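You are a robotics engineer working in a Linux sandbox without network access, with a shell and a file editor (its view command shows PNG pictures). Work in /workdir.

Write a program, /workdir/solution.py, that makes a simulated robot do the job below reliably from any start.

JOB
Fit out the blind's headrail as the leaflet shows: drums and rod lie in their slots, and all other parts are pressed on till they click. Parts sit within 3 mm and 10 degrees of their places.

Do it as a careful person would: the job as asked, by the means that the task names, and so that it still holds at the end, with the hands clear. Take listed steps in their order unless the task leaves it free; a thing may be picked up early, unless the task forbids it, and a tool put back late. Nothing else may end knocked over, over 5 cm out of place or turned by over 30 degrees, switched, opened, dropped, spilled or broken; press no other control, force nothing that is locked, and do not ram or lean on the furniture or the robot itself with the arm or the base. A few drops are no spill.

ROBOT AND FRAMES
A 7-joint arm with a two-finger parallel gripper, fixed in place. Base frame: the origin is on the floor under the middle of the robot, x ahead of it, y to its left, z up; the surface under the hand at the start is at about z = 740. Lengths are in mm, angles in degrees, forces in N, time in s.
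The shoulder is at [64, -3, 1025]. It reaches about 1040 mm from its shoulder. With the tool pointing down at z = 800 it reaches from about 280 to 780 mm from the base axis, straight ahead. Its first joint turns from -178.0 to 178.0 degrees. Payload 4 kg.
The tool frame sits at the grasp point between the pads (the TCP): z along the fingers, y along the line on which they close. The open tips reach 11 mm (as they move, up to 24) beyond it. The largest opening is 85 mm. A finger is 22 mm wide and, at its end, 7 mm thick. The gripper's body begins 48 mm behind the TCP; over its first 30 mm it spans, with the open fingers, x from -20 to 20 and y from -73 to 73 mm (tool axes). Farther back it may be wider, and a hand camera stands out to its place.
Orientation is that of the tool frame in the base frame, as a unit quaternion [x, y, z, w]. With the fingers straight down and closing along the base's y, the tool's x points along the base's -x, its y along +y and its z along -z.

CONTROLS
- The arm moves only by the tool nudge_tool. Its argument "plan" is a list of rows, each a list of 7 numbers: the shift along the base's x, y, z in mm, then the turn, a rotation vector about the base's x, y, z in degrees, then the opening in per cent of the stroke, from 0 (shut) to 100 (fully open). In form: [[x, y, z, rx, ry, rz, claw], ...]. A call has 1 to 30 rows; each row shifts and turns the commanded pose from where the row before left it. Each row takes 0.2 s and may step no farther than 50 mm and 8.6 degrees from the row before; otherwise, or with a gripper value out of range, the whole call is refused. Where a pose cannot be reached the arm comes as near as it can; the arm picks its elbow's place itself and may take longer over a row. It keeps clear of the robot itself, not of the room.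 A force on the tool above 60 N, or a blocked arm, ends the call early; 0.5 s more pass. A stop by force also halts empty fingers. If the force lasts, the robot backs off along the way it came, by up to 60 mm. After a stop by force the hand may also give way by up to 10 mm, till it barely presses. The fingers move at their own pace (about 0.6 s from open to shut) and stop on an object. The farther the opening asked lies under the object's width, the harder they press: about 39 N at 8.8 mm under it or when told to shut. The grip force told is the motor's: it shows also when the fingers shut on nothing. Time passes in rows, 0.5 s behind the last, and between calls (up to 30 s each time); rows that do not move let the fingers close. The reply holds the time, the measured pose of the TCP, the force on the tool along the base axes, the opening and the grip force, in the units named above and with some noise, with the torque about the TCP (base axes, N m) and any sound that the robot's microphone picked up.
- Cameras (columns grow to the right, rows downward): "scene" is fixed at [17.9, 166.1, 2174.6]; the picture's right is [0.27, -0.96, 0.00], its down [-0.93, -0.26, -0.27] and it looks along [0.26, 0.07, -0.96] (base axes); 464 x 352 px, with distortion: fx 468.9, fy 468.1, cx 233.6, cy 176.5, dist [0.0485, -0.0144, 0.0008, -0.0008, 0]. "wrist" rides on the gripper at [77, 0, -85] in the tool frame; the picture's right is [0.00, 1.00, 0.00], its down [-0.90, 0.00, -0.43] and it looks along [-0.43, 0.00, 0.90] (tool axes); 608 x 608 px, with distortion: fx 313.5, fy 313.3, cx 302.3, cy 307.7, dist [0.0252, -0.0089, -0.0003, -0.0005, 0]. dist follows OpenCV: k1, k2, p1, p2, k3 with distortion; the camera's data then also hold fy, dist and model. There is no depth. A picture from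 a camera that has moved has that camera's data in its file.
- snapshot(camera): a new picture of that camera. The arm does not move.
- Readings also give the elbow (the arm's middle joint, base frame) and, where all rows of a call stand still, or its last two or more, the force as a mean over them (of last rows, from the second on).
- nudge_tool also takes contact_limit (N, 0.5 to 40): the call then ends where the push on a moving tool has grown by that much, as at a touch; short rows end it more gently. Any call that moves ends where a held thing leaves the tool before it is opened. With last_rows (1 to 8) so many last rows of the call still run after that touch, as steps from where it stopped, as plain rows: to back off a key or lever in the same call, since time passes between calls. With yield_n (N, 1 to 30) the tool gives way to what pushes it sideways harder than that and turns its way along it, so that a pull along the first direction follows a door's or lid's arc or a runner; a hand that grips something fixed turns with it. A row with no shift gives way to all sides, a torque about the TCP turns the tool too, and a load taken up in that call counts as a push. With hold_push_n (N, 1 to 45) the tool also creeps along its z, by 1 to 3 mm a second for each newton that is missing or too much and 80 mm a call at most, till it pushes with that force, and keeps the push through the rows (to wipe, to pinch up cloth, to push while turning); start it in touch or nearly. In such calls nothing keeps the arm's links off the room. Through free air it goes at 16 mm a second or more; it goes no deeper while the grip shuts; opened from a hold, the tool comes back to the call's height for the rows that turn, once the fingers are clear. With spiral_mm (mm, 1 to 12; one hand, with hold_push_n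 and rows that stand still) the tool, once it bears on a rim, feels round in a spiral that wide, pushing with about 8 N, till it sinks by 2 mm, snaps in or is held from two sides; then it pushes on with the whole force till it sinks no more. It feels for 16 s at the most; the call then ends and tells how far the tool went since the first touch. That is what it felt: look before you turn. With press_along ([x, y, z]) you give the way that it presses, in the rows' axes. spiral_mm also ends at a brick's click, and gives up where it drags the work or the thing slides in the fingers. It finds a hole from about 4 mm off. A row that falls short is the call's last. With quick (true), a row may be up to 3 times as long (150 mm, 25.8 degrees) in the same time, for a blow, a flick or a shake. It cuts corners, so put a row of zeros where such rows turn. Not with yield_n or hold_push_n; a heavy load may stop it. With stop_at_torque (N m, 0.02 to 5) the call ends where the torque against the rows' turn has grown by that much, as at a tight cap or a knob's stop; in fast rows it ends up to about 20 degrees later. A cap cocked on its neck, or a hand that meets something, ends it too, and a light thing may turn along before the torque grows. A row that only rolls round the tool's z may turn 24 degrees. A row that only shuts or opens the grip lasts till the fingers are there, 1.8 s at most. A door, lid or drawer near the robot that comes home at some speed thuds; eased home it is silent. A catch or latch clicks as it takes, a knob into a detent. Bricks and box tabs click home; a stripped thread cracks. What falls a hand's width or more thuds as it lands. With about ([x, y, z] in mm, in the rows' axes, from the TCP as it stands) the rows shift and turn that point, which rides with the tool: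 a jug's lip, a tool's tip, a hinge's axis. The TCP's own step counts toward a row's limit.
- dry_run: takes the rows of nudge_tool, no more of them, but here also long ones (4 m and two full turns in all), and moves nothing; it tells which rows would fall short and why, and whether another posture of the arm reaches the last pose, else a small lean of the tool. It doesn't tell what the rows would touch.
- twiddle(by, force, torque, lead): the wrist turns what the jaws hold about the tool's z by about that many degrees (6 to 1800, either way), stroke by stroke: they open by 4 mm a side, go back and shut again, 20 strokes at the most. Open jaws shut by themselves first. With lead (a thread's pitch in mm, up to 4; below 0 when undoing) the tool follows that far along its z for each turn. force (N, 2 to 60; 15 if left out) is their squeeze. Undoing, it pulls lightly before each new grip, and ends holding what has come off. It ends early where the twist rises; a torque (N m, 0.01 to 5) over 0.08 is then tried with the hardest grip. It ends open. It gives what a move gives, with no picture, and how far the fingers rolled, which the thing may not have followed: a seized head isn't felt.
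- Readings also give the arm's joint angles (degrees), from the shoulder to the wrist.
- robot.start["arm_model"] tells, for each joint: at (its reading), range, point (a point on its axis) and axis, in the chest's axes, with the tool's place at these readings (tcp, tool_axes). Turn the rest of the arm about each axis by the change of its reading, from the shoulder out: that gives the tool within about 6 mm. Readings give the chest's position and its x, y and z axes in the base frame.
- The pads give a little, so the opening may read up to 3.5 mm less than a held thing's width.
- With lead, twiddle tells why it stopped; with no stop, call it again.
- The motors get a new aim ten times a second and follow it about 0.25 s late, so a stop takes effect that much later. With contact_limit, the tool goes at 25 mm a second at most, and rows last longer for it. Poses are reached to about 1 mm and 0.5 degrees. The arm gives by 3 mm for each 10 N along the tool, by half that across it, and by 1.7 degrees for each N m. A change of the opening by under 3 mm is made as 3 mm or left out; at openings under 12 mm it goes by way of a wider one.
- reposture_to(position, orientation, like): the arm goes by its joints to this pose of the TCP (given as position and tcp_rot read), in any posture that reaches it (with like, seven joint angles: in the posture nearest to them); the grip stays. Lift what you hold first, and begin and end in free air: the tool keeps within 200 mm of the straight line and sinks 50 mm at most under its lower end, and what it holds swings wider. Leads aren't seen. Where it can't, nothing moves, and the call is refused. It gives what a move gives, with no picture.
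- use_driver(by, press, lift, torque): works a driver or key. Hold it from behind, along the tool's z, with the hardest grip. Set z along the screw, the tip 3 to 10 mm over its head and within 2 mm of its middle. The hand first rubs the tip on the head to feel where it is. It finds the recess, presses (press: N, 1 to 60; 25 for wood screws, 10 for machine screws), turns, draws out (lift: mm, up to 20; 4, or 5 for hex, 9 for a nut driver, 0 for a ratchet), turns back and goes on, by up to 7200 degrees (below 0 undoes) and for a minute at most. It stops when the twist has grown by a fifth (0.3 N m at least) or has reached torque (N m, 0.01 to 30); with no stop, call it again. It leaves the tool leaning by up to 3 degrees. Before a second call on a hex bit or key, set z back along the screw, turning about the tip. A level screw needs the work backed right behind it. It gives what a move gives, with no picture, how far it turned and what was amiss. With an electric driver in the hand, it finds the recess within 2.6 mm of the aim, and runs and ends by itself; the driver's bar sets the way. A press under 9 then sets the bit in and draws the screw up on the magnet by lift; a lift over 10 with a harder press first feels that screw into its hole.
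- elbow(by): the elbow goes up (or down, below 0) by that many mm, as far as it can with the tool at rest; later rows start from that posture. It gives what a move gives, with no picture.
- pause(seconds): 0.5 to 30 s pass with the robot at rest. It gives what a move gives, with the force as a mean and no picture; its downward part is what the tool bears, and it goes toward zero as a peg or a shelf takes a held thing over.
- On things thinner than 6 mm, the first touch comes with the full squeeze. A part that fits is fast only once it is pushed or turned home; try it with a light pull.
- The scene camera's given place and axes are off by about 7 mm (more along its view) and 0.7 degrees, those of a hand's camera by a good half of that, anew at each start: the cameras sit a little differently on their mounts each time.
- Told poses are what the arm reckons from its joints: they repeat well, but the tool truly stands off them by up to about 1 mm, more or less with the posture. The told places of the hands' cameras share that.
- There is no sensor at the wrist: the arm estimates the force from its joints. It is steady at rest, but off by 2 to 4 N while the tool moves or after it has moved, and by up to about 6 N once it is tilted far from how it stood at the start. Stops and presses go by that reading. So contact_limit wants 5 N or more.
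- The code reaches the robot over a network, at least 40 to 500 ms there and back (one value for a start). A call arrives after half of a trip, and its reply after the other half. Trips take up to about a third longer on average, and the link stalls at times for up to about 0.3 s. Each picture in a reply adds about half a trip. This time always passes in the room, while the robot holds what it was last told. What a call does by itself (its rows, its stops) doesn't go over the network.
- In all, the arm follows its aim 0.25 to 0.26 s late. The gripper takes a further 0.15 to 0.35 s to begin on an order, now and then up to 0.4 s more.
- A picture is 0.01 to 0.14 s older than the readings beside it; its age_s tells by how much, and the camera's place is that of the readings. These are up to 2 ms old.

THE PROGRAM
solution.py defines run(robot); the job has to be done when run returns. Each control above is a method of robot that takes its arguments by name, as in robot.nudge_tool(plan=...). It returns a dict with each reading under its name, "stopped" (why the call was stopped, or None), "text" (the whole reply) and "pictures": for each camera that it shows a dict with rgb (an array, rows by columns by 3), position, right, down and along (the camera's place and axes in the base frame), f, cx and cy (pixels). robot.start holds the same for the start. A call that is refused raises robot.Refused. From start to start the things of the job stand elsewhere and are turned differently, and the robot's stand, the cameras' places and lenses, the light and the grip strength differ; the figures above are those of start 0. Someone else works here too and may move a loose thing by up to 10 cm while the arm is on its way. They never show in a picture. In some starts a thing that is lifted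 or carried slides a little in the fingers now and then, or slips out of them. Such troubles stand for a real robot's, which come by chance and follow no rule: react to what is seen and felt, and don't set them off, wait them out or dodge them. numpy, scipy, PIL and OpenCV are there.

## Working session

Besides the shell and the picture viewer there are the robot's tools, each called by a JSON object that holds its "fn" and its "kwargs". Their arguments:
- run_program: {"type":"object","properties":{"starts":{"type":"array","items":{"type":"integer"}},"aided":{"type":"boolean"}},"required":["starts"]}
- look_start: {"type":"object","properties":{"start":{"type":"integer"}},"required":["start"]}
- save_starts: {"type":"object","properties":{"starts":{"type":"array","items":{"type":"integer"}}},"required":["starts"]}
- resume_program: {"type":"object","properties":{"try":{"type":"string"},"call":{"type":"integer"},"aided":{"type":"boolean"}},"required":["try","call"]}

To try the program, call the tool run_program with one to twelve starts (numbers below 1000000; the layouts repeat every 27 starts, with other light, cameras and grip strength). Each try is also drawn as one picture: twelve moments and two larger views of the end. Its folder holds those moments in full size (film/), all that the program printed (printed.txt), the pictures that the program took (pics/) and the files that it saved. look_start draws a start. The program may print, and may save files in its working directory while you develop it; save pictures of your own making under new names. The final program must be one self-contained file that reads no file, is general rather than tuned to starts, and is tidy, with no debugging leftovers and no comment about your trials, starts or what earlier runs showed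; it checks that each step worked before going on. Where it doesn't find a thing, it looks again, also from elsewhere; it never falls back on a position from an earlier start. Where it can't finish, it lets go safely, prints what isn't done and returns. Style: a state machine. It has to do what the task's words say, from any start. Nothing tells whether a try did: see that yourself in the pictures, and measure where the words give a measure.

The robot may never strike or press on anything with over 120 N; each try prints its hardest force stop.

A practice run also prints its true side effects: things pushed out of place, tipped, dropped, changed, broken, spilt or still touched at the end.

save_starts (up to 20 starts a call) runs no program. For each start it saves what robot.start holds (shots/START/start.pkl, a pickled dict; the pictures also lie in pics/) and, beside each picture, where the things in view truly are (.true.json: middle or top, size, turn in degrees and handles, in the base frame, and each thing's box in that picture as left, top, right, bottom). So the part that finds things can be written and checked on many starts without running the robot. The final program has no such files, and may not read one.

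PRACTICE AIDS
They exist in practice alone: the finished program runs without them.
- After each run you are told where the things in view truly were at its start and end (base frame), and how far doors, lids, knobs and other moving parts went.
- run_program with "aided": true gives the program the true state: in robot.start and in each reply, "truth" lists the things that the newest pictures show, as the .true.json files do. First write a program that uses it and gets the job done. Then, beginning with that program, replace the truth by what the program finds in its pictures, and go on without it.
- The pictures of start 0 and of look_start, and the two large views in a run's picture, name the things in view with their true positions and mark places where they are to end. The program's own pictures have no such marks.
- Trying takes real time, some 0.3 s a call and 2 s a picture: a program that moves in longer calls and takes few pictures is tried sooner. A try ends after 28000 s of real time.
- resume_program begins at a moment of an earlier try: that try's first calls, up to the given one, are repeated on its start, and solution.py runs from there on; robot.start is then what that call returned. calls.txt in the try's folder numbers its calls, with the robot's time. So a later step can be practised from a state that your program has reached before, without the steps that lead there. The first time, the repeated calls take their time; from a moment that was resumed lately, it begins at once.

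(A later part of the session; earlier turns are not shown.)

```bash
cd /workdir; cat src/00_head.py src/10_shapes.py src/20_view.py
```

```text
"""Fit out a blind's headrail.

The program finds the rail, calibrates the hand camera on the rail and the finger pads, and
surveys the table. It then fits the parts in the leaflet's order: each is stood upright if it
lies otherwise, taken from above, lined up with its seat by sight, put in and checked.

Lengths are in mm, angles in degrees, and poses are 4 x 4 matrices in the base frame.
The rail's frame has its origin on the table under the rail's middle, x from the TILT end to
the LOCK end and y to the back. A part's frame has the same axes when it sits in the rail, and
its origin in the middle of its underside.
"""
import collections
import enum
import functools
import itertools
from dataclasses import dataclass

import cv2
import numpy as np
from numpy.linalg import inv, norm
from scipy.spatial import ConvexHull
from scipy.spatial.transform import Rotation

TABLE = 740.0
X, Y, Z = np.eye(3)


class Trouble(Exception):
    """A step did not work out."""


# ------------------------------------------------------------------------------------ geometry

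def unit(v):
    v = np.asarray(v, float)
    return v / norm(v, axis=-1, keepdims=True)


def shift(*offset):
    pose = np.eye(4)
    pose[:3, 3] = np.hstack(offset)
    return pose


def turn(vector):
    """The pose that turns by a rotation vector."""
    pose = np.eye(4)
    pose[:3, :3] = cv2.Rodrigues(np.radians(np.asarray(vector, float)))[0]
    return pose


def frame(origin, z, x):
    """The pose with this z axis and an x axis as near as possible to the given one."""
    z = unit(z)
    x = unit(x - z * np.dot(x, z))
    pose = shift(origin)
    pose[:3, :3] = np.c_[x, np.cross(z, x), z]
    return pose


def apply(pose, points):
    return np.asarray(points, float) @ pose[:3, :3].T + pose[:3, 3]


def raised(pose, height):
    return shift(0, 0, height) @ pose


def twist(step):
    """The pose for a shift and a rotation vector, given as six numbers."""
    return shift(step[:3]) @ turn(step[3:])


def difference(start, end):
    """The shift and the rotation vector from one pose to another, in their common axes."""
    rotation = Rotation.from_matrix(end[:3, :3] @ start[:3, :3].T)
    return np.r_[end[:3, 3] - start[:3, 3], rotation.as_rotvec(degrees=True)]


def moved(pose, way):
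    """A pose after a shift and a turn about its own origin, given as in difference()."""
    return shift(pose[:3, 3] + way[:3]) @ turn(way[3:]) @ shift(-pose[:3, 3]) @ pose


def angle_between(a, b):
    return np.degrees(np.arccos(np.clip(np.dot(unit(a), unit(b)), -1, 1)))


def span(low, high, step):
    """Evenly spaced values from low to high, at most a step apart."""
    return np.linspace(low, high, int(np.ceil((high - low) / step - 1e-9)) + 1)


def grid(*axes):
    return np.stack(np.meshgrid(*axes, indexing='ij'), -1).reshape(-1, len(axes))


# -------------------------------------------------------------------------------------- shapes

def prism(profile, low, high, axis=0):
    """A convex profile drawn out along an axis, as its two rings of corners."""
    profile = np.array(profile, float)
    return np.array([np.insert(profile, axis, end, axis=1) for end in (low, high)])


def box(x0, x1, y0, y1, z0, z1):
    return prism([(y0, z0), (y1, z0), (y1, z1), (y0, z1)], x0, x1)


def ring(radius, a=0.0, b=0.0, sides=8):
    """A regular polygon whose sides lie at this distance from the point (a, b)."""
    angles = (np.arange(sides) + 0.5) * 2 * np.pi / sides
    return np.c_[np.cos(angles), np.sin(angles)] * radius / np.cos(np.pi / sides) + [a, b]


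def mirrored(pieces, axis):
    return list(pieces) + [piece * (1 - 2 * np.eye(3)[axis]) for piece in pieces]


def sides_of(loop):
    return list(zip(loop, np.roll(loop, -1, axis=0)))


class Shape:
    """A union of convex prisms. Marks are painted outlines; trim is round and has another colour."""

    def __init__(self, pieces, step=1.5, marks=(), trim=()):
        self.body, self.trim, self.marks, self.step = pieces, list(trim), marks, step
        self.pieces = self.body + self.trim
        self.corners = np.vstack([piece.reshape(-1, 3) for piece in self.pieces])
        self.centre = (self.corners.min(0) + self.corners.max(0)) / 2
        self.radius = norm(self.corners - self.centre, axis=1).max()

    def planes(self):
        return [np.unique(ConvexHull(piece.reshape(-1, 3)).equations.round(5), axis=0)
                for piece in self.pieces]

    def sample(self, segments):
        points, ways = [np.empty((0, 3))], [np.empty((0, 3))]
        for a, b in segments:
            length = norm(b - a)
            if length > 1.5:
                count = max(1, int(length / self.step))
                points.append(a + np.outer((np.arange(count) + 0.5) / count, b - a))
                ways.append(np.tile((b - a) / length, (count, 1)))
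        return np.vstack(points), np.vstack(ways)

    def edges(self):
        """Points along the creases and marks, and the edges' directions there."""
        points, ways = self.sample([segment for a, b in self.body
                                    for segment in sides_of(a) + sides_of(b) + list(zip(a, b))])
        u = unit(np.cross(ways, [0.3, 0.5, 0.81]))
        v = np.cross(ways, u)
        filled = np.mean([self.contains(points + 0.2 * (np.cos(a) * u + np.sin(a) * v))
                          for a in np.arange(24) * np.pi / 12 + 0.01], axis=0)
        crease = (abs(filled - 0.5) > 0.07) & (filled < 0.9)
        painted, along = self.sample([side for mark in self.marks for side in sides_of(mark)])
        return np.vstack([points[crease], painted]), np.vstack([ways[crease], along])

    def skin(self, step):
        """Points all over the pieces' faces, about a step apart."""
        points = []
        for a, b in self.pieces:
            middle = a.mean(0)
            rims = [np.vstack([np.linspace(p, q, int(norm(q - p) / step) + 2)[:-1] for p, q in
                               sides_of(middle + (a - middle) * scale)])
                    for scale in 1 - np.arange(0, 1, step / norm(a - middle, axis=1).max())]
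            way = b[0] - a[0]
            points += [rims[0] + way * t for t in span(0, 1, step / norm(way))]
            points += [rim + way * t for rim in rims[1:] for t in (0, 1)]
        return np.vstack(points)

    def surface(self):
        """Points spread evenly over the outside, and the outward normals there."""
        points, normals = [], []
        for piece, planes in zip(self.pieces, self.planes):
            for plane in planes:
                face = frame(-plane[:3] * plane[3], plane[:3], np.array([0.99, 0.1, 0.1]))
                flat = apply(inv(face), piece.reshape(-1, 3))
                spots = apply(face, grid(*[np.arange(flat[:, k].min() + 0.5, flat[:, k].max(), self.step)
                                           for k in (0, 1)], [0]))
                spots = spots[(spots @ planes[:, :3].T + planes[:, 3]).max(1, initial=-1) < 0.01]
                spots = spots[~self.contains(spots + 0.1 * plane[:3])]
                points.append(spots)
                normals.append(np.tile(plane[:3], (len(spots), 1)))
        return np.vstack(points), np.vstack(normals)

    def daylight(self):
        """Directions all round, and how much light each point of the surface gets from each."""
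        points, normals = self.surface
        ways = unit(np.array([w for w in grid(*[(-1, -0.4, 0.4, 1)] * 3) if abs(w).max() == 1]))
        return ways, np.array([np.maximum(normals @ way, 0) * ~self.hides(points, 1e4 * way) for way in ways])

    def contains(self, points):
        return np.any([(points @ p[:, :3].T + p[:, 3]).max(1) < 0 for p in self.planes], axis=0)

    def hides(self, points, eye):
        """Which points the shape hides from an eye, all in the shape's frame."""
        length = norm(eye - points, axis=1)
        ways = (eye - points) / length[:, None]
        hidden = np.zeros(len(points), bool)
        near = norm(np.cross(self.centre - points, ways), axis=1) < self.radius
        points, ways, length = points[near], ways[near], length[near]
        for planes in self.planes if near.any() else ():
            rate = planes[:, :3] @ ways.T
            rate[abs(rate) < 1e-9] = 1e-9
            reach = -(planes[:, :3] @ points.T + planes[:, 3:] + 0.02) / rate
            enter = np.where(rate < 0, reach, 0).max(0)
            hidden[near] |= enter + 0.02 < np.where(rate > 0, reach, length).min(0)
        return hidden


def cradle_shape():
    horn = prism([(8.2, 14.4), (24.35, 14.4), (24.35, 30.1), (9.5, 30.1), (8.2, 28)], 13.55, 17)
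    wall = [box(13.55, 17, -24.35, 24.35, 3.6, 14.4)] + mirrored([horn], 1)
    return Shape([box(-17, 17, -24.35, 24.35, 0, 3.6)] + mirrored(wall, 0))


def gear_shape():
    foot = [(-23.2, 0), (23.2, 0), (24.5, 1.2), (24.5, 18.7), (-24.5, 18.7), (-24.5, 1.2)]
    cheek = [(3.5, 18.7), (24.5, 18.7), (24.5, 46), (5.05, 46), (3.5, 44)]
    return Shape([prism(foot, -14.95, 14.95), box(-14.95, -10.3, -3.5, 3.5, 18.7, 44.8)]
                 + mirrored([prism(cheek, -14.95, 14.95)], 1))


def lock_shape():
    return Shape([box(-15.9, 15.9, -24.35, 24.35, 0, 29.9)]
                 + mirrored([box(-15.9, 15.9, 12.8, 24.35, 29.9, 45.7)], 1),
                 trim=mirrored([prism(ring(4, 8, 38.2), -12.8, 12.8, 1)], 0))


def drum_shape():
    def slotted(r, low, high):
        flat = max(r * np.tan(np.pi / 8), 3.6)
        half = np.add([(3.5, -r), (flat, -r), (r, -flat), (r, flat), (flat, r), (3.5, r)], (0, 13.5))
        return mirrored([prism(half, low, high)], 1) + [box(low, high, -3.5, 3.5, 13.5 - r, 10.4)]
    return Shape(slotted(13.5, -12.5, 12.5) + mirrored(slotted(7.5, 12.5, 19), 0))


def clip_shape():
    leg = [(15.3, 0), (16.8, 0), (16.8, 18.25), (13.95, 18.25), (13.95, 1.8)]
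    return Shape([box(-11.9, 11.9, -16.8, 16.8, 18.25, 21), box(-11.9, 11.9, -5.9, 5.9, 21, 32.65)]
                 + mirrored([prism(leg, -11.9, 11.9)], 1))


def brace_shape():
    plate = [(-22.7, 0), (22.7, 0), (24.8, 1.9), (24.8, 47.55), (-24.8, 47.55), (-24.8, 1.9)]
    return Shape([prism(plate, -6.9, 6.9)])


def hook_shape():
    leg = [(2.95, 0), (4.9, 0), (4.9, 18), (1.8, 18), (1.8, 1.45)]
    return Shape([box(-9.9, 9.9, -4.9, 4.9, 18, 29.7), box(-9.9, 9.9, -17.95, -4.9, 0, 2.9),
                  box(-9.9, 9.9, -17.95, -15.1, 2.9, 10.75)] + mirrored([prism(leg, -9.9, 9.9)], 1))


RAIL_END, RAIL_INSIDE, RAIL_OUTSIDE, RAIL_FLOOR, RAIL_TOP = 280, 25.8, 28.4, 18, 56.8
DRUM_SEATS, GEAR_SEAT, LOCK_SEAT = (-155, 0, 155), -222, 223.5
BRACE_SEATS, HOOK_SEATS = (-269, 269), (-195, -50, 195)
ROD_STORE = (0, 107, 16)        # where the rod lies when it is on its rests


def rail_shape():
    """The rail with its ribs and labels, in its holders."""
    pieces = [box(-RAIL_END, RAIL_END, -RAIL_OUTSIDE, RAIL_OUTSIDE, 15, RAIL_FLOOR)]
    pieces += mirrored([box(-RAIL_END, RAIL_END, RAIL_INSIDE, RAIL_OUTSIDE, RAIL_FLOOR, RAIL_TOP)], 1)
    holder = [box(105, 155, -65, 65, 0, 15)] + mirrored([box(105, 155, RAIL_OUTSIDE, 40, 15, 26)], 1)
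    pieces += mirrored(holder, 0)
    labels = []
    for seats, half, label in ((DRUM_SEATS, 17, 17), ((GEAR_SEAT,), 15, 15),
                               ((LOCK_SEAT,), 16, 15.5), (BRACE_SEATS, 7, None)):
        for x in seats:
            rib = box(half + 0.4, half + 3, -12, 12, RAIL_FLOOR, RAIL_FLOOR + 7)
            pieces += [piece + X * x for piece in mirrored([rib], 0)]
            if label:
                labels.append(np.array([(x + side * label, RAIL_INSIDE - 0.1, z) for side, z
                                        in ((-1, 41), (1, 41), (1, 53.8), (-1, 53.8))]))
    rib = box(11.4, 13.2, -RAIL_OUTSIDE - 2.5, -RAIL_OUTSIDE, 38, RAIL_TOP)
    pieces += [piece + X * x for x in HOOK_SEATS for piece in mirrored([rib], 0)]
    return Shape(pieces, 3.5, labels)


RAIL = rail_shape()
RESTS = Shape(mirrored([box(142, 158, 90, 130, 0, 16)], 0) + [box(-142, 142, 118, 130, 0, 8)], 3.5)
LEAFLET = Shape([prism([(0, 0), (150, 263), (300, 0)], -211, 211)], 8)
LEAFLET_SPACE = Shape([prism([(-12, 0), (138, 275), (310, 275), (310, 0)], -222, 222)])


# ------------------------------------------------------------------------------------- gripper

def tip_depth(opening):
    """How far the finger tips stand beyond the TCP."""
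    return np.sqrt(57.5 ** 2 - (opening / 2 - 5.7) ** 2) - 33.6


def pad_pieces(opening):
    tip = tip_depth(opening)
    face = np.add([(-11, -37.4), (11, -37.4), (11, -3.4), (8, 0), (-8, 0), (-11, -3.4)], (0, tip))
    return mirrored([prism(face, opening / 2, opening / 2 + 6.8, 1)], 1)


def finger_pieces(opening):
    at = (opening / 2, tip_depth(opening))
    back = np.add([(6.8, -7), (12.5, -13), (14, -21), (6.8, -21)], at)
    knuckle = np.add([(6.8, -20), (14, -20), (30, -46), (6.8, -46)], at)
    return pad_pieces(opening) + mirrored([prism(back, -8, 8), prism(knuckle, -11, 11)], 1)


def link_pieces(opening):
    y, tip = opening / 2, tip_depth(opening)
    inner = [(y + 1, tip - 38), (y + 14, tip - 38), (y + 14, tip - 48), (22, -84), (4, -80)]
    outer = [(y + 14, tip - 38), (y + 32, tip - 46), (63 + y / 5, -58 - y / 2), (62 + y / 5, -94), (22, -94)]
    return mirrored([prism(inner, -20, 20), prism(outer, -15, 15)], 1) + [prism(ring(38), -140, -62, 2)]


WRIST_AND_CAMERAS = Shape([prism(ring(48), -360, -140, 2), box(38, 102, -25, 25, -125, -70),
                           box(40, 95, -50, 50, -190, -135)])


@functools.lru_cache(maxsize=None)
def gripper_shape(opening):
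    """The gripper in the tool's frame."""
    return Shape(finger_pieces(opening) + link_pieces(opening) + WRIST_AND_CAMERAS.pieces[:1])


@functools.lru_cache(maxsize=None)
def gripper_skin(opening):
    """Points on the fingers, and points on the rest of the hand."""
    return (Shape(finger_pieces(opening)).skin(3),
            np.vstack([Shape(link_pieces(opening)).skin(6), WRIST_AND_CAMERAS.skin(14)]))

# ------------------------------------------------------------------------------------ pictures

def camera_pose(picture):
    return frame(picture['position'], picture['along'], np.array(picture['right'], float))


class Mount:
    """Where the hand camera sits in the tool's frame: as told, and as calibrated."""

    def __init__(self, tool, picture):
        self.told = inv(tool) @ camera_pose(picture)
        self.pose = self.told.copy()


class View:
    """A picture freed of distortion. Views of the hand camera follow its calibration."""

    def __init__(self, picture, mount=None, opening=None):
        self.focal = np.array([picture['f'], picture.get('fy', picture['f'])])
        self.centre = np.array([picture['cx'], picture['cy']])
        lens = np.vstack([np.c_[np.diag(self.focal), self.centre], Z])
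        rgb = np.asarray(picture['rgb'], np.uint8)
        self.size = rgb.shape[1::-1]
        maps = cv2.initUndistortRectifyMap(lens, np.array(picture.get('dist', np.zeros(5)), float),
                                           None, lens, self.size, cv2.CV_32FC1)
        self.rgb = cv2.remap(rgb, *maps, cv2.INTER_CUBIC, borderMode=cv2.BORDER_REPLICATE)
        self.told, self.mount, self.opening = camera_pose(picture), mount, opening
        self.tool = self.told @ inv(mount.told) if mount else None

    @property
    def pose(self):
        return self.tool @ self.mount.pose if self.mount else self.told

    @property
    def eye(self):
        return self.pose[:3, 3]

    @property
    def hand(self):
        """The gripper as a list of bodies, that is, pairs of a shape and its pose."""
        return [(gripper_shape(round(self.opening, 1)), self.tool)] if self.mount else []

    def tone(self):
        return cv2.GaussianBlur(np.sqrt(self.rgb.astype(np.float32) / 255), (0, 0), 0.6)

    def soft(self):
        return cv2.GaussianBlur(self.tone.mean(2), (0, 0), 1.1)

    def logarithm(self):
        return np.log(cv2.GaussianBlur(self.rgb.astype(np.float32), (0, 0), 0.8) + 6)

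    def local(self, points):
        pose = self.pose
        return (points - pose[:3, 3]) @ pose[:3, :3]

    def project(self, points):
        local = self.local(points)
        return local[..., :2] / np.maximum(local[..., 2:], 5) * self.focal + self.centre

    def rays(self, pixels):
        plane = (np.asarray(pixels, float) - self.centre) / self.focal
        return np.insert(plane, 2, 1, axis=-1) @ self.pose[:3, :3].T

    def at_height(self, pixels, z):
        rays = self.rays(pixels)
        return self.eye + rays * (z - self.eye[2]) / np.minimum(rays[..., 2:], -1e-3)

    def frames(self, points, border=4):
        pixels = self.project(points)
        inside = (pixels > border) & (pixels < np.subtract(self.size, border + 1))
        return inside.all(-1) & (self.local(points)[..., 2] > 20)

    def shows(self, points, bodies=()):
        """Which points lie in the picture with none of these bodies before them."""
        shown = self.frames(points)
        for shape, pose in bodies:
            back = inv(pose)
            shown[shown] = ~shape.hides(apply(back, points[shown]), apply(back, self.eye))
        return shown

    def outline(self, piece, pose):
        """The convex outline of a piece in pixels, cut off just before the camera."""
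        local = self.local(apply(pose, piece.reshape(-1, 3)))
        ahead, behind = local[local[:, 2] >= 10], local[local[:, 2] < 10]
        if not len(ahead):
            return None
        cuts = [a + (b - a) * (a[2] - 10) / (a[2] - b[2]) for a in ahead for b in behind]
        local = np.vstack([ahead, *cuts])
        pixels = local[:, :2] / local[:, 2:] * self.focal + self.centre
        return cv2.convexHull(pixels.astype(np.float32))[:, 0]

    def cover(self, bodies, grow=0):
        """The pixels that these bodies cover."""
        mask = np.zeros(self.size[::-1], np.uint8)
        for shape, pose in bodies:
            for piece in shape.pieces:
                outline = self.outline(piece, pose)
                if outline is not None:
                    cv2.fillConvexPoly(mask, (outline * 8).round().astype(np.int32), 1, shift=3)
        return cv2.dilate(mask, np.ones((2 * grow + 1,) * 2, np.uint8)) > 0


def read(image, pixels, method=cv2.INTER_LINEAR):
    """An image's values at a 2-d array of pixel positions; 0 outside."""
    return cv2.remap(image, pixels.astype(np.float32), None, method)


# -------------------------------------------------------------------------------- edge fitting

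class Edges:
    """The edges of a body that a view shows, matched with the steps of tone in the picture."""

    def __init__(self, view, shape, pose, others=(), within=np.inf, behind_hand=True):
        points, ways = shape.edges
        world = apply(pose, points)
        keep = norm(world - view.eye, axis=1) < within
        keep[keep] = view.shows(world[keep], [(shape, pose), *others, *view.hand * behind_hand])
        self.view, self.points, self.ways = view, points[keep], ways[keep]

    def __len__(self):
        return len(self.points)

    def place(self, pose):
        """The points in the base frame and in the picture, and the edges' normals there."""
        world = apply(pose, self.points)
        pixels = self.view.project(world)
        along = self.view.project(world + self.ways @ pose[:3, :3].T) - pixels
        length = norm(along, axis=1) + 1e-9
        return world, pixels, np.c_[-along[:, 1], along[:, 0]] / length[:, None], length

    def match(self, pose, reach):
        """For each point: how far off the nearest strong step of tone lies, and its strength."""
        _, pixels, normals, _ = self.place(pose)
        steps = np.arange(-reach - 1.5, reach + 1.51, 0.5)
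        line = pixels[:, None] + normals[:, None] * steps[:, None]
        aside = normals[:, None, ::-1] * [1, -1]
        profile = sum(read(self.view.tone, line + k * aside, cv2.INTER_CUBIC) for k in (-1, 0, 1)) / 3
        rise = norm(profile[:, 3:] - profile[:, :-3], axis=2)
        steps = (steps[3:] + steps[:-3])[1:-1] / 2
        left, middle, right = rise[:, :-2], rise[:, 1:-1], rise[:, 2:]
        merit = np.minimum(middle, 0.15) * np.exp(-0.5 * (steps / (0.6 * reach)) ** 2)
        merit[(middle <= right) | (middle < left)] = 0
        best = np.arange(len(pixels)), merit.argmax(1)
        bend = np.minimum(left[best] - 2 * middle[best] + right[best], -1e-9)
        offsets = steps[best[1]] + 0.5 * np.clip(0.5 * (left[best] - right[best]) / bend, -1, 1)
        return offsets, np.where(merit[best] > 0, middle[best], 0)

    def equations(self, pose, reach):
        """The points, the pixels by which each moves across its edge per mm, offsets and weights."""
        world, pixels, normals, _ = self.place(pose)
        offsets, strength = self.match(pose, reach)
        view = self.view
        slope = np.c_[normals * view.focal, -(normals * (pixels - view.centre)).sum(1)]
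        slope = (slope / view.local(world)[:, 2:]) @ view.pose[:3, :3].T
        return world, slope, offsets, np.clip((strength - 0.012) / 0.05, 0, 1)

    def sharpness(self, pose, offsets):
        """For each of many shifts of the body: how strongly the tone steps across its edges."""
        world, _, normals, _ = self.place(pose)
        some = slice(None, None, len(world) // 400 + 1)
        pixels = self.view.project(world[some] + offsets[:, None])
        step = (read(self.view.soft, pixels + 2 * normals[some])
                - read(self.view.soft, pixels - 2 * normals[some]))
        return np.minimum(abs(step), 0.12).mean(1) * len(world)

    def support(self, pose):
        """For each point, from 0 to 1: how well the picture bears out the edge."""
        if not len(self):
            return np.zeros(0)
        offsets, strength = self.match(pose, 1.5)
        return np.clip((strength - 0.012) / 0.03, 0, 1) * np.exp(-0.5 * (offsets / 0.7) ** 2)


def jacobian(world, slope, pose):
    """Pixels of movement for a small shift and turn of a pose, in its own axes."""
    axes = pose[:3, :3]
    return np.c_[slope @ axes, np.radians(np.cross(world - pose[:3, 3], slope) @ axes)]


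def robust_step(rows, offsets, weights, reach, strayed, spread):
    """The step that explains most offsets, for unknowns expected within a spread of 0."""
    prior = (0.8 / np.asarray(spread, float)) ** 2
    step = np.zeros(rows.shape[1])
    for scale in (0.6, 0.4, 0.3, 0.25, 0.25):
        share = weights / (1 + ((offsets - rows @ step) / (scale * reach)) ** 2)
        step = np.linalg.solve(rows.T @ (rows * share[:, None]) + np.diag(prior),
                               rows.T @ (share * offsets) - prior * strayed)
    return step


def fit(views, shape, pose, spread, axes=None, others=(), reaches=(5, 3, 2, 1.5), within=np.inf):
    """Fit a body to the edges in some views. The spread tells how far it may be off in its six
    freedoms along these axes. Returns the pose and the support of its edges."""
    axes = np.eye(4) if axes is None else axes
    strayed, edges = np.zeros(6), []
    for count, reach in enumerate(reaches):
        if count % 2 == 0:
            edges = [e for e in (Edges(view, shape, pose, others, within) for view in views) if len(e)]
        if not edges:
            return pose, np.zeros(0)
        world, slope, offsets, weights = map(np.concatenate, zip(*[e.equations(pose, reach) for e in edges]))
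        pivot = frame(apply(pose, shape.centre), axes[:3, 2], axes[:3, 0])
        step = robust_step(jacobian(world, slope, pivot), offsets, weights, reach, strayed, spread)
        strayed += step
        pose = pivot @ twist(step) @ inv(pivot) @ pose
    return pose, np.concatenate([e.support(pose) for e in edges])


def seek(views, shape, poses, offsets, others=()):
    """Of some poses of a body, each under many shifts, the one whose edges are sharpest."""
    edges = [e for e in (Edges(view, shape, poses[len(poses) // 2], others) for view in views) if len(e)]
    if not edges:
        return poses[len(poses) // 2]
    scores = np.array([sum(e.sharpness(pose, offsets) for e in edges) for pose in poses])
    pose, offset = np.unravel_index(scores.argmax(), scores.shape)
    return shift(offsets[offset]) @ poses[pose]
```

```bash
cd /workdir; cat src/30_scene.py src/40_parts.py
```

```text
# ------------------------------------------------------------------- finding the fixed things

def paleness(view):
    """The picture's blue, in which white stands out from wood; NaN on the gripper."""
    return np.where(view.cover(view.hand), np.nan, view.logarithm[..., 2]).astype(np.float32)


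def search_bar(images, centre, cell, length, core, flank):
    """The likeliest level bar round a centre, and its score. The images are pairs of a view and
    values that are greater by 1 on the bar than beside it. Core and flank count cells across it."""
    half = 280
    axis = np.arange(-half, half) * cell
    points = (grid(axis, axis, [0]) + centre).reshape(2 * half, 2 * half, 3)
    maps = [np.where(view.frames(points), read(image, view.project(points)), np.nan).astype(np.float32)
            for view, image in images]
    best = 0, None
    for angle in np.arange(0, 180, 0.4 * cell):
        warp = cv2.getRotationMatrix2D((half, half), angle, 1)
        contrast = np.zeros(points.shape[:2], np.float32)
        for image in maps:
            image = cv2.warpAffine(image, warp, image.shape, borderValue=np.nan)
            inside, outside = (sum(np.roll(image, k, 0) for k in rows) / len(rows) for rows in (core, (-1, 1)))
            ridge = inside - np.maximum(np.roll(outside, flank, 0), np.roll(outside, -flank, 0))
            contrast = np.fmax(contrast, np.minimum(ridge, 1))
        cells = length // cell
        score = 1.6 * cv2.blur(contrast, (cells, 1)) - 0.6 * cv2.blur(contrast, (cells + 40, 1))
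        row, column = np.unravel_index(score.argmax(), score.shape)
        if score[row, column] > best[0]:
            back = cv2.invertAffineTransform(warp)
            y, x = (back @ [column, row, 1] - half) * cell
            best = score[row, column], frame(centre + [x, y, 0], Z, np.array([back[1, 0], back[0, 0], 0]))
    return best


def search_rail(views):
    """The likeliest pose of the rail, with its front to the robot, or None."""
    score, bar = search_bar([(view, paleness(view) / 0.6) for view in views], Z * (TABLE + 35),
                            4, 2 * RAIL_END, (-4, -2, 0, 2, 4), 14)
    if score < 0.5:
        return None
    return raised(bar, -35) @ turn(Z * 180 * (bar[:3, 3] @ bar[:3, 1] < 0))


def search_leaflet(views, guess, across, along, angle, step):
    """The likeliest pose of the leaflet's pale board within these bounds of a guess."""
    foot, top = LEAFLET.pieces[0][1, :2]
    up, width = unit(top - foot), foot[0]
    rim = [(X * x, -up) for x in span(15 - width, width - 15, 25)]
    rim += [(X * x + top - foot, up) for x in span(15 - width, width - 15, 50)]
    rim += [(X * side * width + up * h, X * side) for side in (-1, 1) for h in span(15, 285, 25)]
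    points, outward = map(np.array, zip(*rim))
    images = [paleness(view) for view in views]
    places = grid(span(-across, across, step), span(-along, along, step), [0]) @ guess[:3, :3].T
    poses, scores = [guess @ turn(Z * yaw) for yaw in span(-angle, angle, 0.3 * step)], []
    for pose in poses:
        contrast = np.zeros((len(places), len(points)), np.float32)
        inner, outer = (apply(pose, points + side * outward) + places[:, None] for side in (-step, step))
        for view, image in zip(views, images):
            rise = read(image, view.project(inner)) - read(image, view.project(outer))
            rise = np.where(view.frames(inner) & view.frames(outer), np.nan_to_num(rise), 0)
            contrast += np.clip(rise / 0.5, -0.5, 1)
        scores.append(np.minimum(contrast, 1.5).mean(1))
    yaw, place = np.unravel_index(np.argmax(scores), np.shape(scores))
    return shift(places[place]) @ poses[yaw]


def pad_edges(view):
    return Edges(view, Shape(pad_pieces(view.opening)), view.tool, behind_hand=False)


def locate_pads(views):
    """Shift the hand camera to where the pads appear as they do in these views."""
    shifts = grid(*[span(-18, 18, 1.4)] * 3)
    score = sum(pad_edges(view).sharpness(view.tool, -shifts @ view.tool[:3, :3].T) for view in views)
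    views[0].mount.pose = shift(shifts[score.argmax()]) @ views[0].mount.pose


def calibrate(views, rail, others=(), reaches=(5, 3, 2, 1.5, 1.5)):
    """Fit the hand camera's mount and the rail to the rail's and the pads' edges in some views,
    each of which may be a little off by itself. Returns the rail's pose and its edges' support."""
    mount, count = views[0].mount, len(views)
    spread = np.r_[[10] * 3, [0.7] * 3, 50, 50, 0.5, 0.05, 0.05, 10, [0.3] * 3 * count]
    strayed = np.zeros(len(spread))
    for reach in reaches:
        strayed[:6] = difference(np.eye(4), inv(mount.told) @ mount.pose)
        strayed[8] = rail[2, 3] - TABLE
        strayed[9:11] = np.degrees([rail[2, 1], -rail[2, 0]])
        blocks = []
        for number, view in enumerate(views):
            for edges, pose in ((Edges(view, RAIL, rail, others), rail), (pad_edges(view), view.tool)):
                if len(edges):
                    world, slope, offsets, weights = edges.equations(pose, reach)
                    rows = np.zeros((len(world), len(spread)))
                    rows[:, :6] = -jacobian(world, slope, view.pose)
                    if pose is rail:
                        rows[:, 6:12] = jacobian(world, slope, rail)
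                        rows[:, 12 + 3 * number:15 + 3 * number] = slope
                    blocks.append((rows, offsets, weights * (0.3 if pose is rail else 1 / count)))
        step = robust_step(*map(np.concatenate, zip(*blocks)), reach, strayed, spread)
        mount.pose = mount.pose @ twist(step[:6])
        rail = rail @ twist(step[6:12])
    return rail, np.concatenate([Edges(view, RAIL, rail, others).support(rail) for view in views])


# --------------------------------------------------------------------------- finding the parts

@dataclass(eq=False)
class Kind:
    """A kind of part."""
    name: str
    shape: Shape
    colour: tuple               # some tints, see likeness()
    seats: list                 # where its origin belongs, in the rail's frame
    reversible: bool = True     # it may be turned by half a turn about its z
    pressed: bool = True        # it clicks home
    leeway: float = 96          # a greater turn in the fingers could not be told by sight

    @property
    def symmetries(self):
        return [np.eye(4), turn(Z * 180)][:1 + self.reversible]

    def weight_centre(self):
        volumes = [ConvexHull(piece.reshape(-1, 3)).volume for piece in self.shape.pieces]
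        return np.average([piece.mean((0, 1)) for piece in self.shape.pieces], 0, volumes)

    def ups(self):
        """Its own axes that point up when it rests on a level top."""
        hull, ups = ConvexHull(self.shape.corners), []
        for plane in hull.equations:
            if all(angle_between(-plane[:3], up) > 2 for up in ups):
                foot = hull.points[hull.points @ plane[:3] + plane[3] > -0.01]
                flat = self.resting(-plane[:3])
                outline = cv2.convexHull(apply(flat, foot)[:, :2].astype(np.float32))
                if cv2.pointPolygonTest(outline, apply(flat, self.weight_centre)[:2], True) > 1.2:
                    ups.append(-plane[:3])
        return ups

    def distinct_ups(self):
        return [up for k, up in enumerate(self.ups) if not self.reversible
                or all(angle_between(up * [-1, -1, 1], other) > 2 for other in self.ups[:k])]

    def resting(self, up):
        """Its pose with this axis up, its middle over the origin and its underside at z = 0."""
        pose = inv(frame(np.zeros(3), up, X if abs(up[0]) < 0.9 else Z))
        middle = apply(pose, self.shape.centre)
        return shift(-middle[:2], -apply(pose, self.shape.corners)[:, 2].min()) @ pose


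GREY = ((-.33, -.25, .28, .34, -.023, .045, .033, -.038, .029),
        (-.55, -.23, .26, .34, -.038, .046, .043, -.036, .030))
RED = ((-.30, .60, .10, .34, -.090, .111, .103, .038, .080),)
YELLOW = ((.07, -.12, -.11, .35, -.030, .029, .058, -.026, .048),)
BLUE = ((-.46, -.52, .67, .46, -.026, .109, -.009, -.065, .046),)
GREEN = ((-.10, -.63, -.10, .35, .015, .080, .080, .034, .040),)
ORANGE = ((-.32, .21, -.68, .47, -.094, .037, .228, -.102, .153),)
WOOD = ((-.47, .00, .01, .31, -.026, .034, .064, -.042, .040),
        (-.02, -.02, .04, .16, -.031, .032, .042, -.039, .033))
FIXTURES = ((.28, -.21, .20, .27, -.018, .033, .040, -.031, .032),
            (.00, -.05, -.06, .34, -.035, .035, .042, -.046, .052))
COLOURS = [RED, BLUE, GREEN, ORANGE, YELLOW, GREY]

CRADLE = Kind('drum cradle', cradle_shape(), GREY, [(x, 0, RAIL_FLOOR) for x in DRUM_SEATS])
GEAR = Kind('tilt gear', gear_shape(), GREY, [(GEAR_SEAT, 0, RAIL_FLOOR)], reversible=False)
LOCK = Kind('cord lock', lock_shape(), RED, [(LOCK_SEAT, 0, RAIL_FLOOR)])
DRUM = Kind('ladder drum', drum_shape(), YELLOW, [(x, 0, RAIL_FLOOR + 8.2) for x in DRUM_SEATS],
            pressed=False, leeway=20)
ROD = Kind('tilt rod', Shape([box(-217, 217, -2.95, 2.95, 0, 5.9)], 3), GREY, [(-12.5, 0, RAIL_FLOOR + 18.5)],
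           pressed=False, leeway=24)
CLIP = Kind('drum clip', clip_shape(), BLUE, [(x, 0, RAIL_FLOOR + 17.3) for x in DRUM_SEATS])
BRACE = Kind('end brace', brace_shape(), GREEN, [(x, 0, RAIL_FLOOR) for x in BRACE_SEATS])
HOOK = Kind('valance hook', hook_shape(), ORANGE, [(x, -27.1, RAIL_TOP - 18) for x in HOOK_SEATS],
            reversible=False)
ORDER = [CRADLE, GEAR, LOCK, DRUM, ROD, CLIP, BRACE, HOOK]
SMALL = [kind for kind in ORDER if kind is not ROD]

ON_TABLE = (5, 5, 0.05, 0.01, 0.01, 15)     # how freely a part may be shifted and turned in a fit
AS_GRIPPED = (1, 0.3, 0.4, 0.3, 0.4, 0.3)
SLID = (3, 0.3, 3, 0.3, 6, 0.3)


@dataclass
class Match:
    """How well a picture bears out a part: a merit to compare, and two shares of at most 1."""
    merit: float
    edges: float
    colour: float
    shading: float = 0.0

    @property
    def good(self):
        return self.edges > 0.45 and self.colour > 0.15


@dataclass(eq=False)
class Part:
    kind: Kind
    pose: np.ndarray
    match: Match = None
    clarity: float = 0.0        # 1 if it was seen in full from 200 mm
    examined: bool = False      # all ways that it could lie were compared from near by
    seat: tuple = None          # the seat that it was put in

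    @property
    def body(self):
        return self.kind.shape, self.pose

    @property
    def middle(self):
        return apply(self.pose, self.kind.shape.centre)

    @property
    def up(self):
        return self.pose[2, :3]


def likeness(image, tints):
    """The log likelihood of each pixel under the best of some tints. A pixel holds log brightness,
    red over green and blue over green, relative to the table; a tint is the mean of these and the
    lower triangle of their spread."""
    values = []
    for tint in tints:
        spread = np.zeros((3, 3))
        spread[np.tril_indices(3)] = tint[3:]
        whiten = np.c_[inv(spread), -inv(spread) @ tint[:3]]
        distance = cv2.transform(cv2.transform(image, whiten) ** 2, np.ones((1, 3)))
        values.append(-4.5 * np.log1p(distance / 6) - np.float32(np.log(spread.diagonal()).sum()))
    return np.max(values, axis=0)


def disc(size):
    return cv2.getStructuringElement(cv2.MORPH_ELLIPSE, (2 * int(size / 2) + 1,) * 2)


class Evidence:
    """What a view tells of parts. Its odds run from -1 to 1 for each colour and pixel."""

    def __init__(self, view, wood, hidden, fixtures):
        self.view, self.hidden = view, hidden
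        mix = np.array([[1 / 3] * 3, [1, -1, 0], [0, -1, 1]])
        image = cv2.transform(view.logarithm, np.c_[mix, -mix @ wood])
        ground = likeness(image, WOOD) + 1
        ground = np.where(fixtures, np.maximum(ground, likeness(image, FIXTURES)), ground)
        odds = [likeness(image, colour) - ground for colour in COLOURS]
        rival = np.maximum(np.max(odds, axis=0) - 2, 0)
        self.odds = {colour: np.clip((own - rival) / 2, -1, 1) * ~hidden for colour, own in zip(COLOURS, odds)}

    def scale(self, point):
        """Pixels per mm at a point."""
        return self.view.focal[0] / max(self.view.local(point)[2], 20)

    def clarity(self, part):
        """How near and how fully the view would show a part: 1 for all of it from 200 mm."""
        view = self.view
        points = apply(part.pose, part.kind.shape.surface[0][::20])
        column, row = view.project(points[view.frames(points)]).round().astype(int).T
        share = (~self.hidden[row, column]).sum() / len(points)
        return share ** 2 * 200 / norm(part.middle - view.eye)

    def blobs(self, colour, explained):
        """The middles of the patches in a colour that nothing explains and that could be parts."""
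        mask = ((self.odds[colour] > 0.2) & ~explained).astype(np.uint8)
        mask = cv2.morphologyEx(cv2.morphologyEx(mask, cv2.MORPH_OPEN, np.ones((2, 2))), cv2.MORPH_CLOSE, disc(5))
        widest = 70 * self.view.focal[0] / max(self.view.eye[2] - TABLE - 30, 100)
        vast = cv2.boxFilter(mask.astype(np.float32), -1, (int(widest),) * 2) > 0.9
        mask[cv2.dilate(vast.astype(np.uint8), np.ones((int(1.15 * widest),) * 2)) > 0] = 0
        _, _, stats, middles = cv2.connectedComponentsWithStats(mask)
        areas = [area / self.scale(self.view.at_height(middle, TABLE + 15)) ** 2
                 for area, middle in zip(stats[1:, cv2.CC_STAT_AREA], middles[1:])]
        return [middles[k + 1] for k in np.argsort(areas)[::-1] if areas[k] > 130]

    def stands_out(self, part, explained):
        """Whether a part's colour ends at its outline."""
        around = self.view.cover([part.body], 9) & ~self.view.cover([part.body], 4) & ~explained
        return (self.odds[part.kind.colour][around] > 0.2).sum() < 0.3 * around.sum()

    def guesses(self, kind, pixel, turns, height, odds):
        """The part in each of these orientations, slid to where its outline fits the colours and
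        its edges fit the picture's best: pairs of a score and a pose, best first."""
        view, shape = self.view, kind.shape
        scale = self.scale(view.at_height(pixel, height + 12))
        zoom = min(1.0, 0.7 / scale)
        half = int(1.4 * shape.radius * scale * zoom) + 2
        warp = np.c_[np.eye(2), 2 * half / zoom - pixel + 0.5 / zoom - 0.5]
        size = (int(round((4 * half + 1) / zoom)),) * 2
        window = np.dstack([cv2.warpAffine(image, warp, size) for image in (odds, self.grain)])
        window = cv2.resize(window, (4 * half + 1,) * 2, interpolation=cv2.INTER_AREA)
        window = cv2.GaussianBlur(window, (0, 0), 0.7)
        found = []
        for pose in turns:
            middle = apply(pose, shape.centre)
            spot = view.at_height(pixel, height + middle[2])
            pose = shift(spot - middle) @ pose
            outline = np.zeros((2 * half + 1,) * 2, np.float32)
            for piece in shape.pieces:
                corners = (view.project(apply(pose, piece.reshape(-1, 3))) - pixel) * zoom + half
                cv2.fillConvexPoly(outline, cv2.convexHull((corners * 8).round().astype(np.int32)), 1, shift=3)
            stencil = outline[..., None] * np.float32([0.25 / (scale * zoom) ** 2, 0, 0, 0])
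            _, pixels, normals, length = Edges(view, shape, pose, behind_hand=False).place(pose)
            column, row = np.clip(((pixels - pixel) * zoom + half).round().astype(int), 0, 2 * half).T
            across = np.c_[np.zeros(len(row)), np.ones(len(row)), normals ** 2 @ [1, -1], 2 * normals.prod(1)]
            np.add.at(stencil, (row, column), across * (length * shape.step / scale)[:, None])
            _, score, _, place = cv2.minMaxLoc(cv2.matchTemplate(window, stencil, cv2.TM_CCORR))
            moved = view.at_height(pixel + np.subtract(place, half) / zoom, spot[2])
            found.append((score, shift(moved - spot) @ pose))
        return sorted(found, key=lambda guess: -guess[0])

    def grain(self):
        """How much the picture speaks for an edge, and for its direction at the doubled angle."""
        dx, dy = (cv2.Sobel(self.view.tone, cv2.CV_32F, *order, scale=1 / 8) for order in ((1, 0), (0, 1)))
        energy = (dx * dx + dy * dy).sum(2) + 0.02 ** 2
        return np.dstack([0.4 * (1 - 0.02 ** 2 / energy) - 0.2, (dx * dx - dy * dy).sum(2) / energy,
                          2 * (dx * dy).sum(2) / energy]).astype(np.float32)

    def judge(self, part, odds, others):
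        """How well a part's edges, colour and shading match the picture."""
        view, (shape, pose) = self.view, part.body
        edges = Edges(view, shape, pose, others)
        points, normals = apply(pose, shape.surface[0]), shape.surface[1] @ pose[:3, :3].T
        facing = (unit(view.eye - points) * normals).sum(1)
        seen = facing > 0.05
        seen[seen] = view.shows(points[seen], [part.body, *others, *view.hand])
        if seen.sum() < 20 or not len(edges):
            return Match(0, 0, 0)
        pixels = view.project(points[seen])[None]
        area = facing[seen] * shape.step ** 2
        colour = read(odds, pixels)[0] @ area
        length = edges.place(pose)[3] * shape.step / self.scale(part.middle)
        support = edges.support(pose)
        ways, light = shape.daylight
        sky = np.maximum(ways @ pose[2, :3], 0) @ light[:, seen]
        tone, weight = read(view.tone, pixels)[0].mean(1), np.sqrt(area)
        model = np.c_[np.ones(len(sky)), sky / 10, normals[seen, :2]] * weight[:, None]
        gains = np.linalg.solve(model.T @ model + np.diag([0, 1e-3, 0.05, 0.05]) * area.sum(),
                                model.T @ (tone * weight))
        unexplained = ((tone * weight - model @ gains) ** 2).sum() / area.sum()
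        shading = np.sign(gains[1]) * np.log((np.cov(tone, aweights=area, bias=True) + 1e-4) / (unexplained + 1e-4))
        merit = (support - 0.35) @ length + 0.25 * colour + 0.2 * area.sum() * shading
        return Match(merit, support @ length / length.sum(), colour / area.sum(), shading)

    def refine(self, part, others, spread=ON_TABLE, axes=None, odds=None):
        """The part fitted to the edges near where it is thought to be."""
        reaches = np.maximum(np.array([3, 2, 1, 0]) * min(self.scale(part.middle), 2.5), 1.5)
        part = Part(part.kind, fit([self.view], *part.body, spread, axes, others, reaches)[0])
        part.match = self.judge(part, self.odds[part.kind.colour] if odds is None else odds, others)
        return part

    def fitness(self, part, slides):
        """For each of many shifts of a part: how well its edges and its colour fit the picture."""
        view, (shape, pose) = self.view, part.body
        edges = Edges(view, shape, pose)
        points, normals = apply(pose, shape.surface[0][::6]), shape.surface[1][::6] @ pose[:3, :3].T
        facing = (unit(view.eye - points) * normals).sum(1)
        seen = facing > 0.1
        seen[seen] = view.shows(points[seen], [part.body])
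        if not len(edges) or not seen.any():
            return np.full(len(slides), -np.inf)
        world, _, across, length = edges.place(pose)
        weights = np.c_[np.ones(len(world)), across ** 2 @ [1, -1], 2 * across.prod(1)] * length[:, None]
        grain = (read(self.grain, view.project(world + slides[:, None])) * weights).sum((1, 2))
        colour = read(self.odds[part.kind.colour], view.project(points[seen] + slides[:, None])) @ facing[seen]
        return grain / self.scale(part.middle) + 0.6 * shape.step * colour

    def held_part(self, part, others):
        """A part in the fingers, searched for how it may have slid and turned between the pads."""
        view, tool = self.view, self.view.tool
        slides = apply(turn(Y * -32), grid(span(-14, 14, 0.6), [0], span(-12, 20, 2.7))) @ tool[:3, :3].T
        pivot, guesses = tool @ shift(0, 0, tip_depth(view.opening) - 10), []
        angles = np.r_[-96:-24:6, -24:25:4, 30:97:6]
        for angle in angles[abs(angles) <= part.kind.leeway]:
            pose = pivot @ turn(Y * angle) @ inv(pivot) @ part.pose
            score = self.fitness(Part(part.kind, pose), slides)
            guesses += [(score[k] - 0.2 * abs(angle), shift(slides[k]) @ pose) for k in np.argsort(score)[-4:]]
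        unmoved = self.refine(part, others, AS_GRIPPED, tool)
        poses = [unmoved.pose]
        for _, pose in sorted(guesses, key=lambda guess: -guess[0]):
            if len(poses) < 14 and all(norm(difference(pose, other)) > 4.5 for other in poses):
                poses.append(pose)
        size = (view.cover([unmoved.body]) & ~self.hidden).sum() + 1

        def score(seen):
            colour = self.odds[part.kind.colour][view.cover([seen.body])].sum() / size
            change = difference(part.pose, seen.pose)
            surprise = 0 if seen is unmoved else 0.04 + 0.001 * norm(change[3:])
            return seen.match.edges + 0.6 * colour - surprise - 0.004 * norm(seen.middle - part.middle)

        return max([unmoved] + [self.refine(Part(part.kind, pose), others, SLID, tool) for pose in poses], key=score)

    def identify(self, colour, pixel, others, explained):
        """The resting part that explains a blob best."""
        odds = np.where(explained, np.minimum(self.odds[colour], 0), self.odds[colour])
        guesses = []
        for kind in (kind for kind in SMALL if kind.colour is colour):
            for up in kind.distinct_ups:
                circle = 180 if kind.reversible and abs(up[2]) > 0.99 else 360
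                turns = [turn(Z * yaw) @ kind.resting(up) for yaw in np.arange(0, circle, 10)]
                kept = []
                for score, pose in self.guesses(kind, pixel, turns, TABLE, odds):
                    if len(kept) < circle / 90 and all(norm(difference(pose, k)[3:]) > 25 for k in kept):
                        kept.append(pose)
                        guesses.append((score, len(kept) == 1, Part(kind, pose)))
        guesses.sort(key=lambda guess: -guess[0])
        return max((self.refine(part, others, odds=odds) for rank, (_, first, part) in enumerate(guesses)
                    if rank < 8 or first and rank < 24),
                   key=lambda part: part.match.merit)
```

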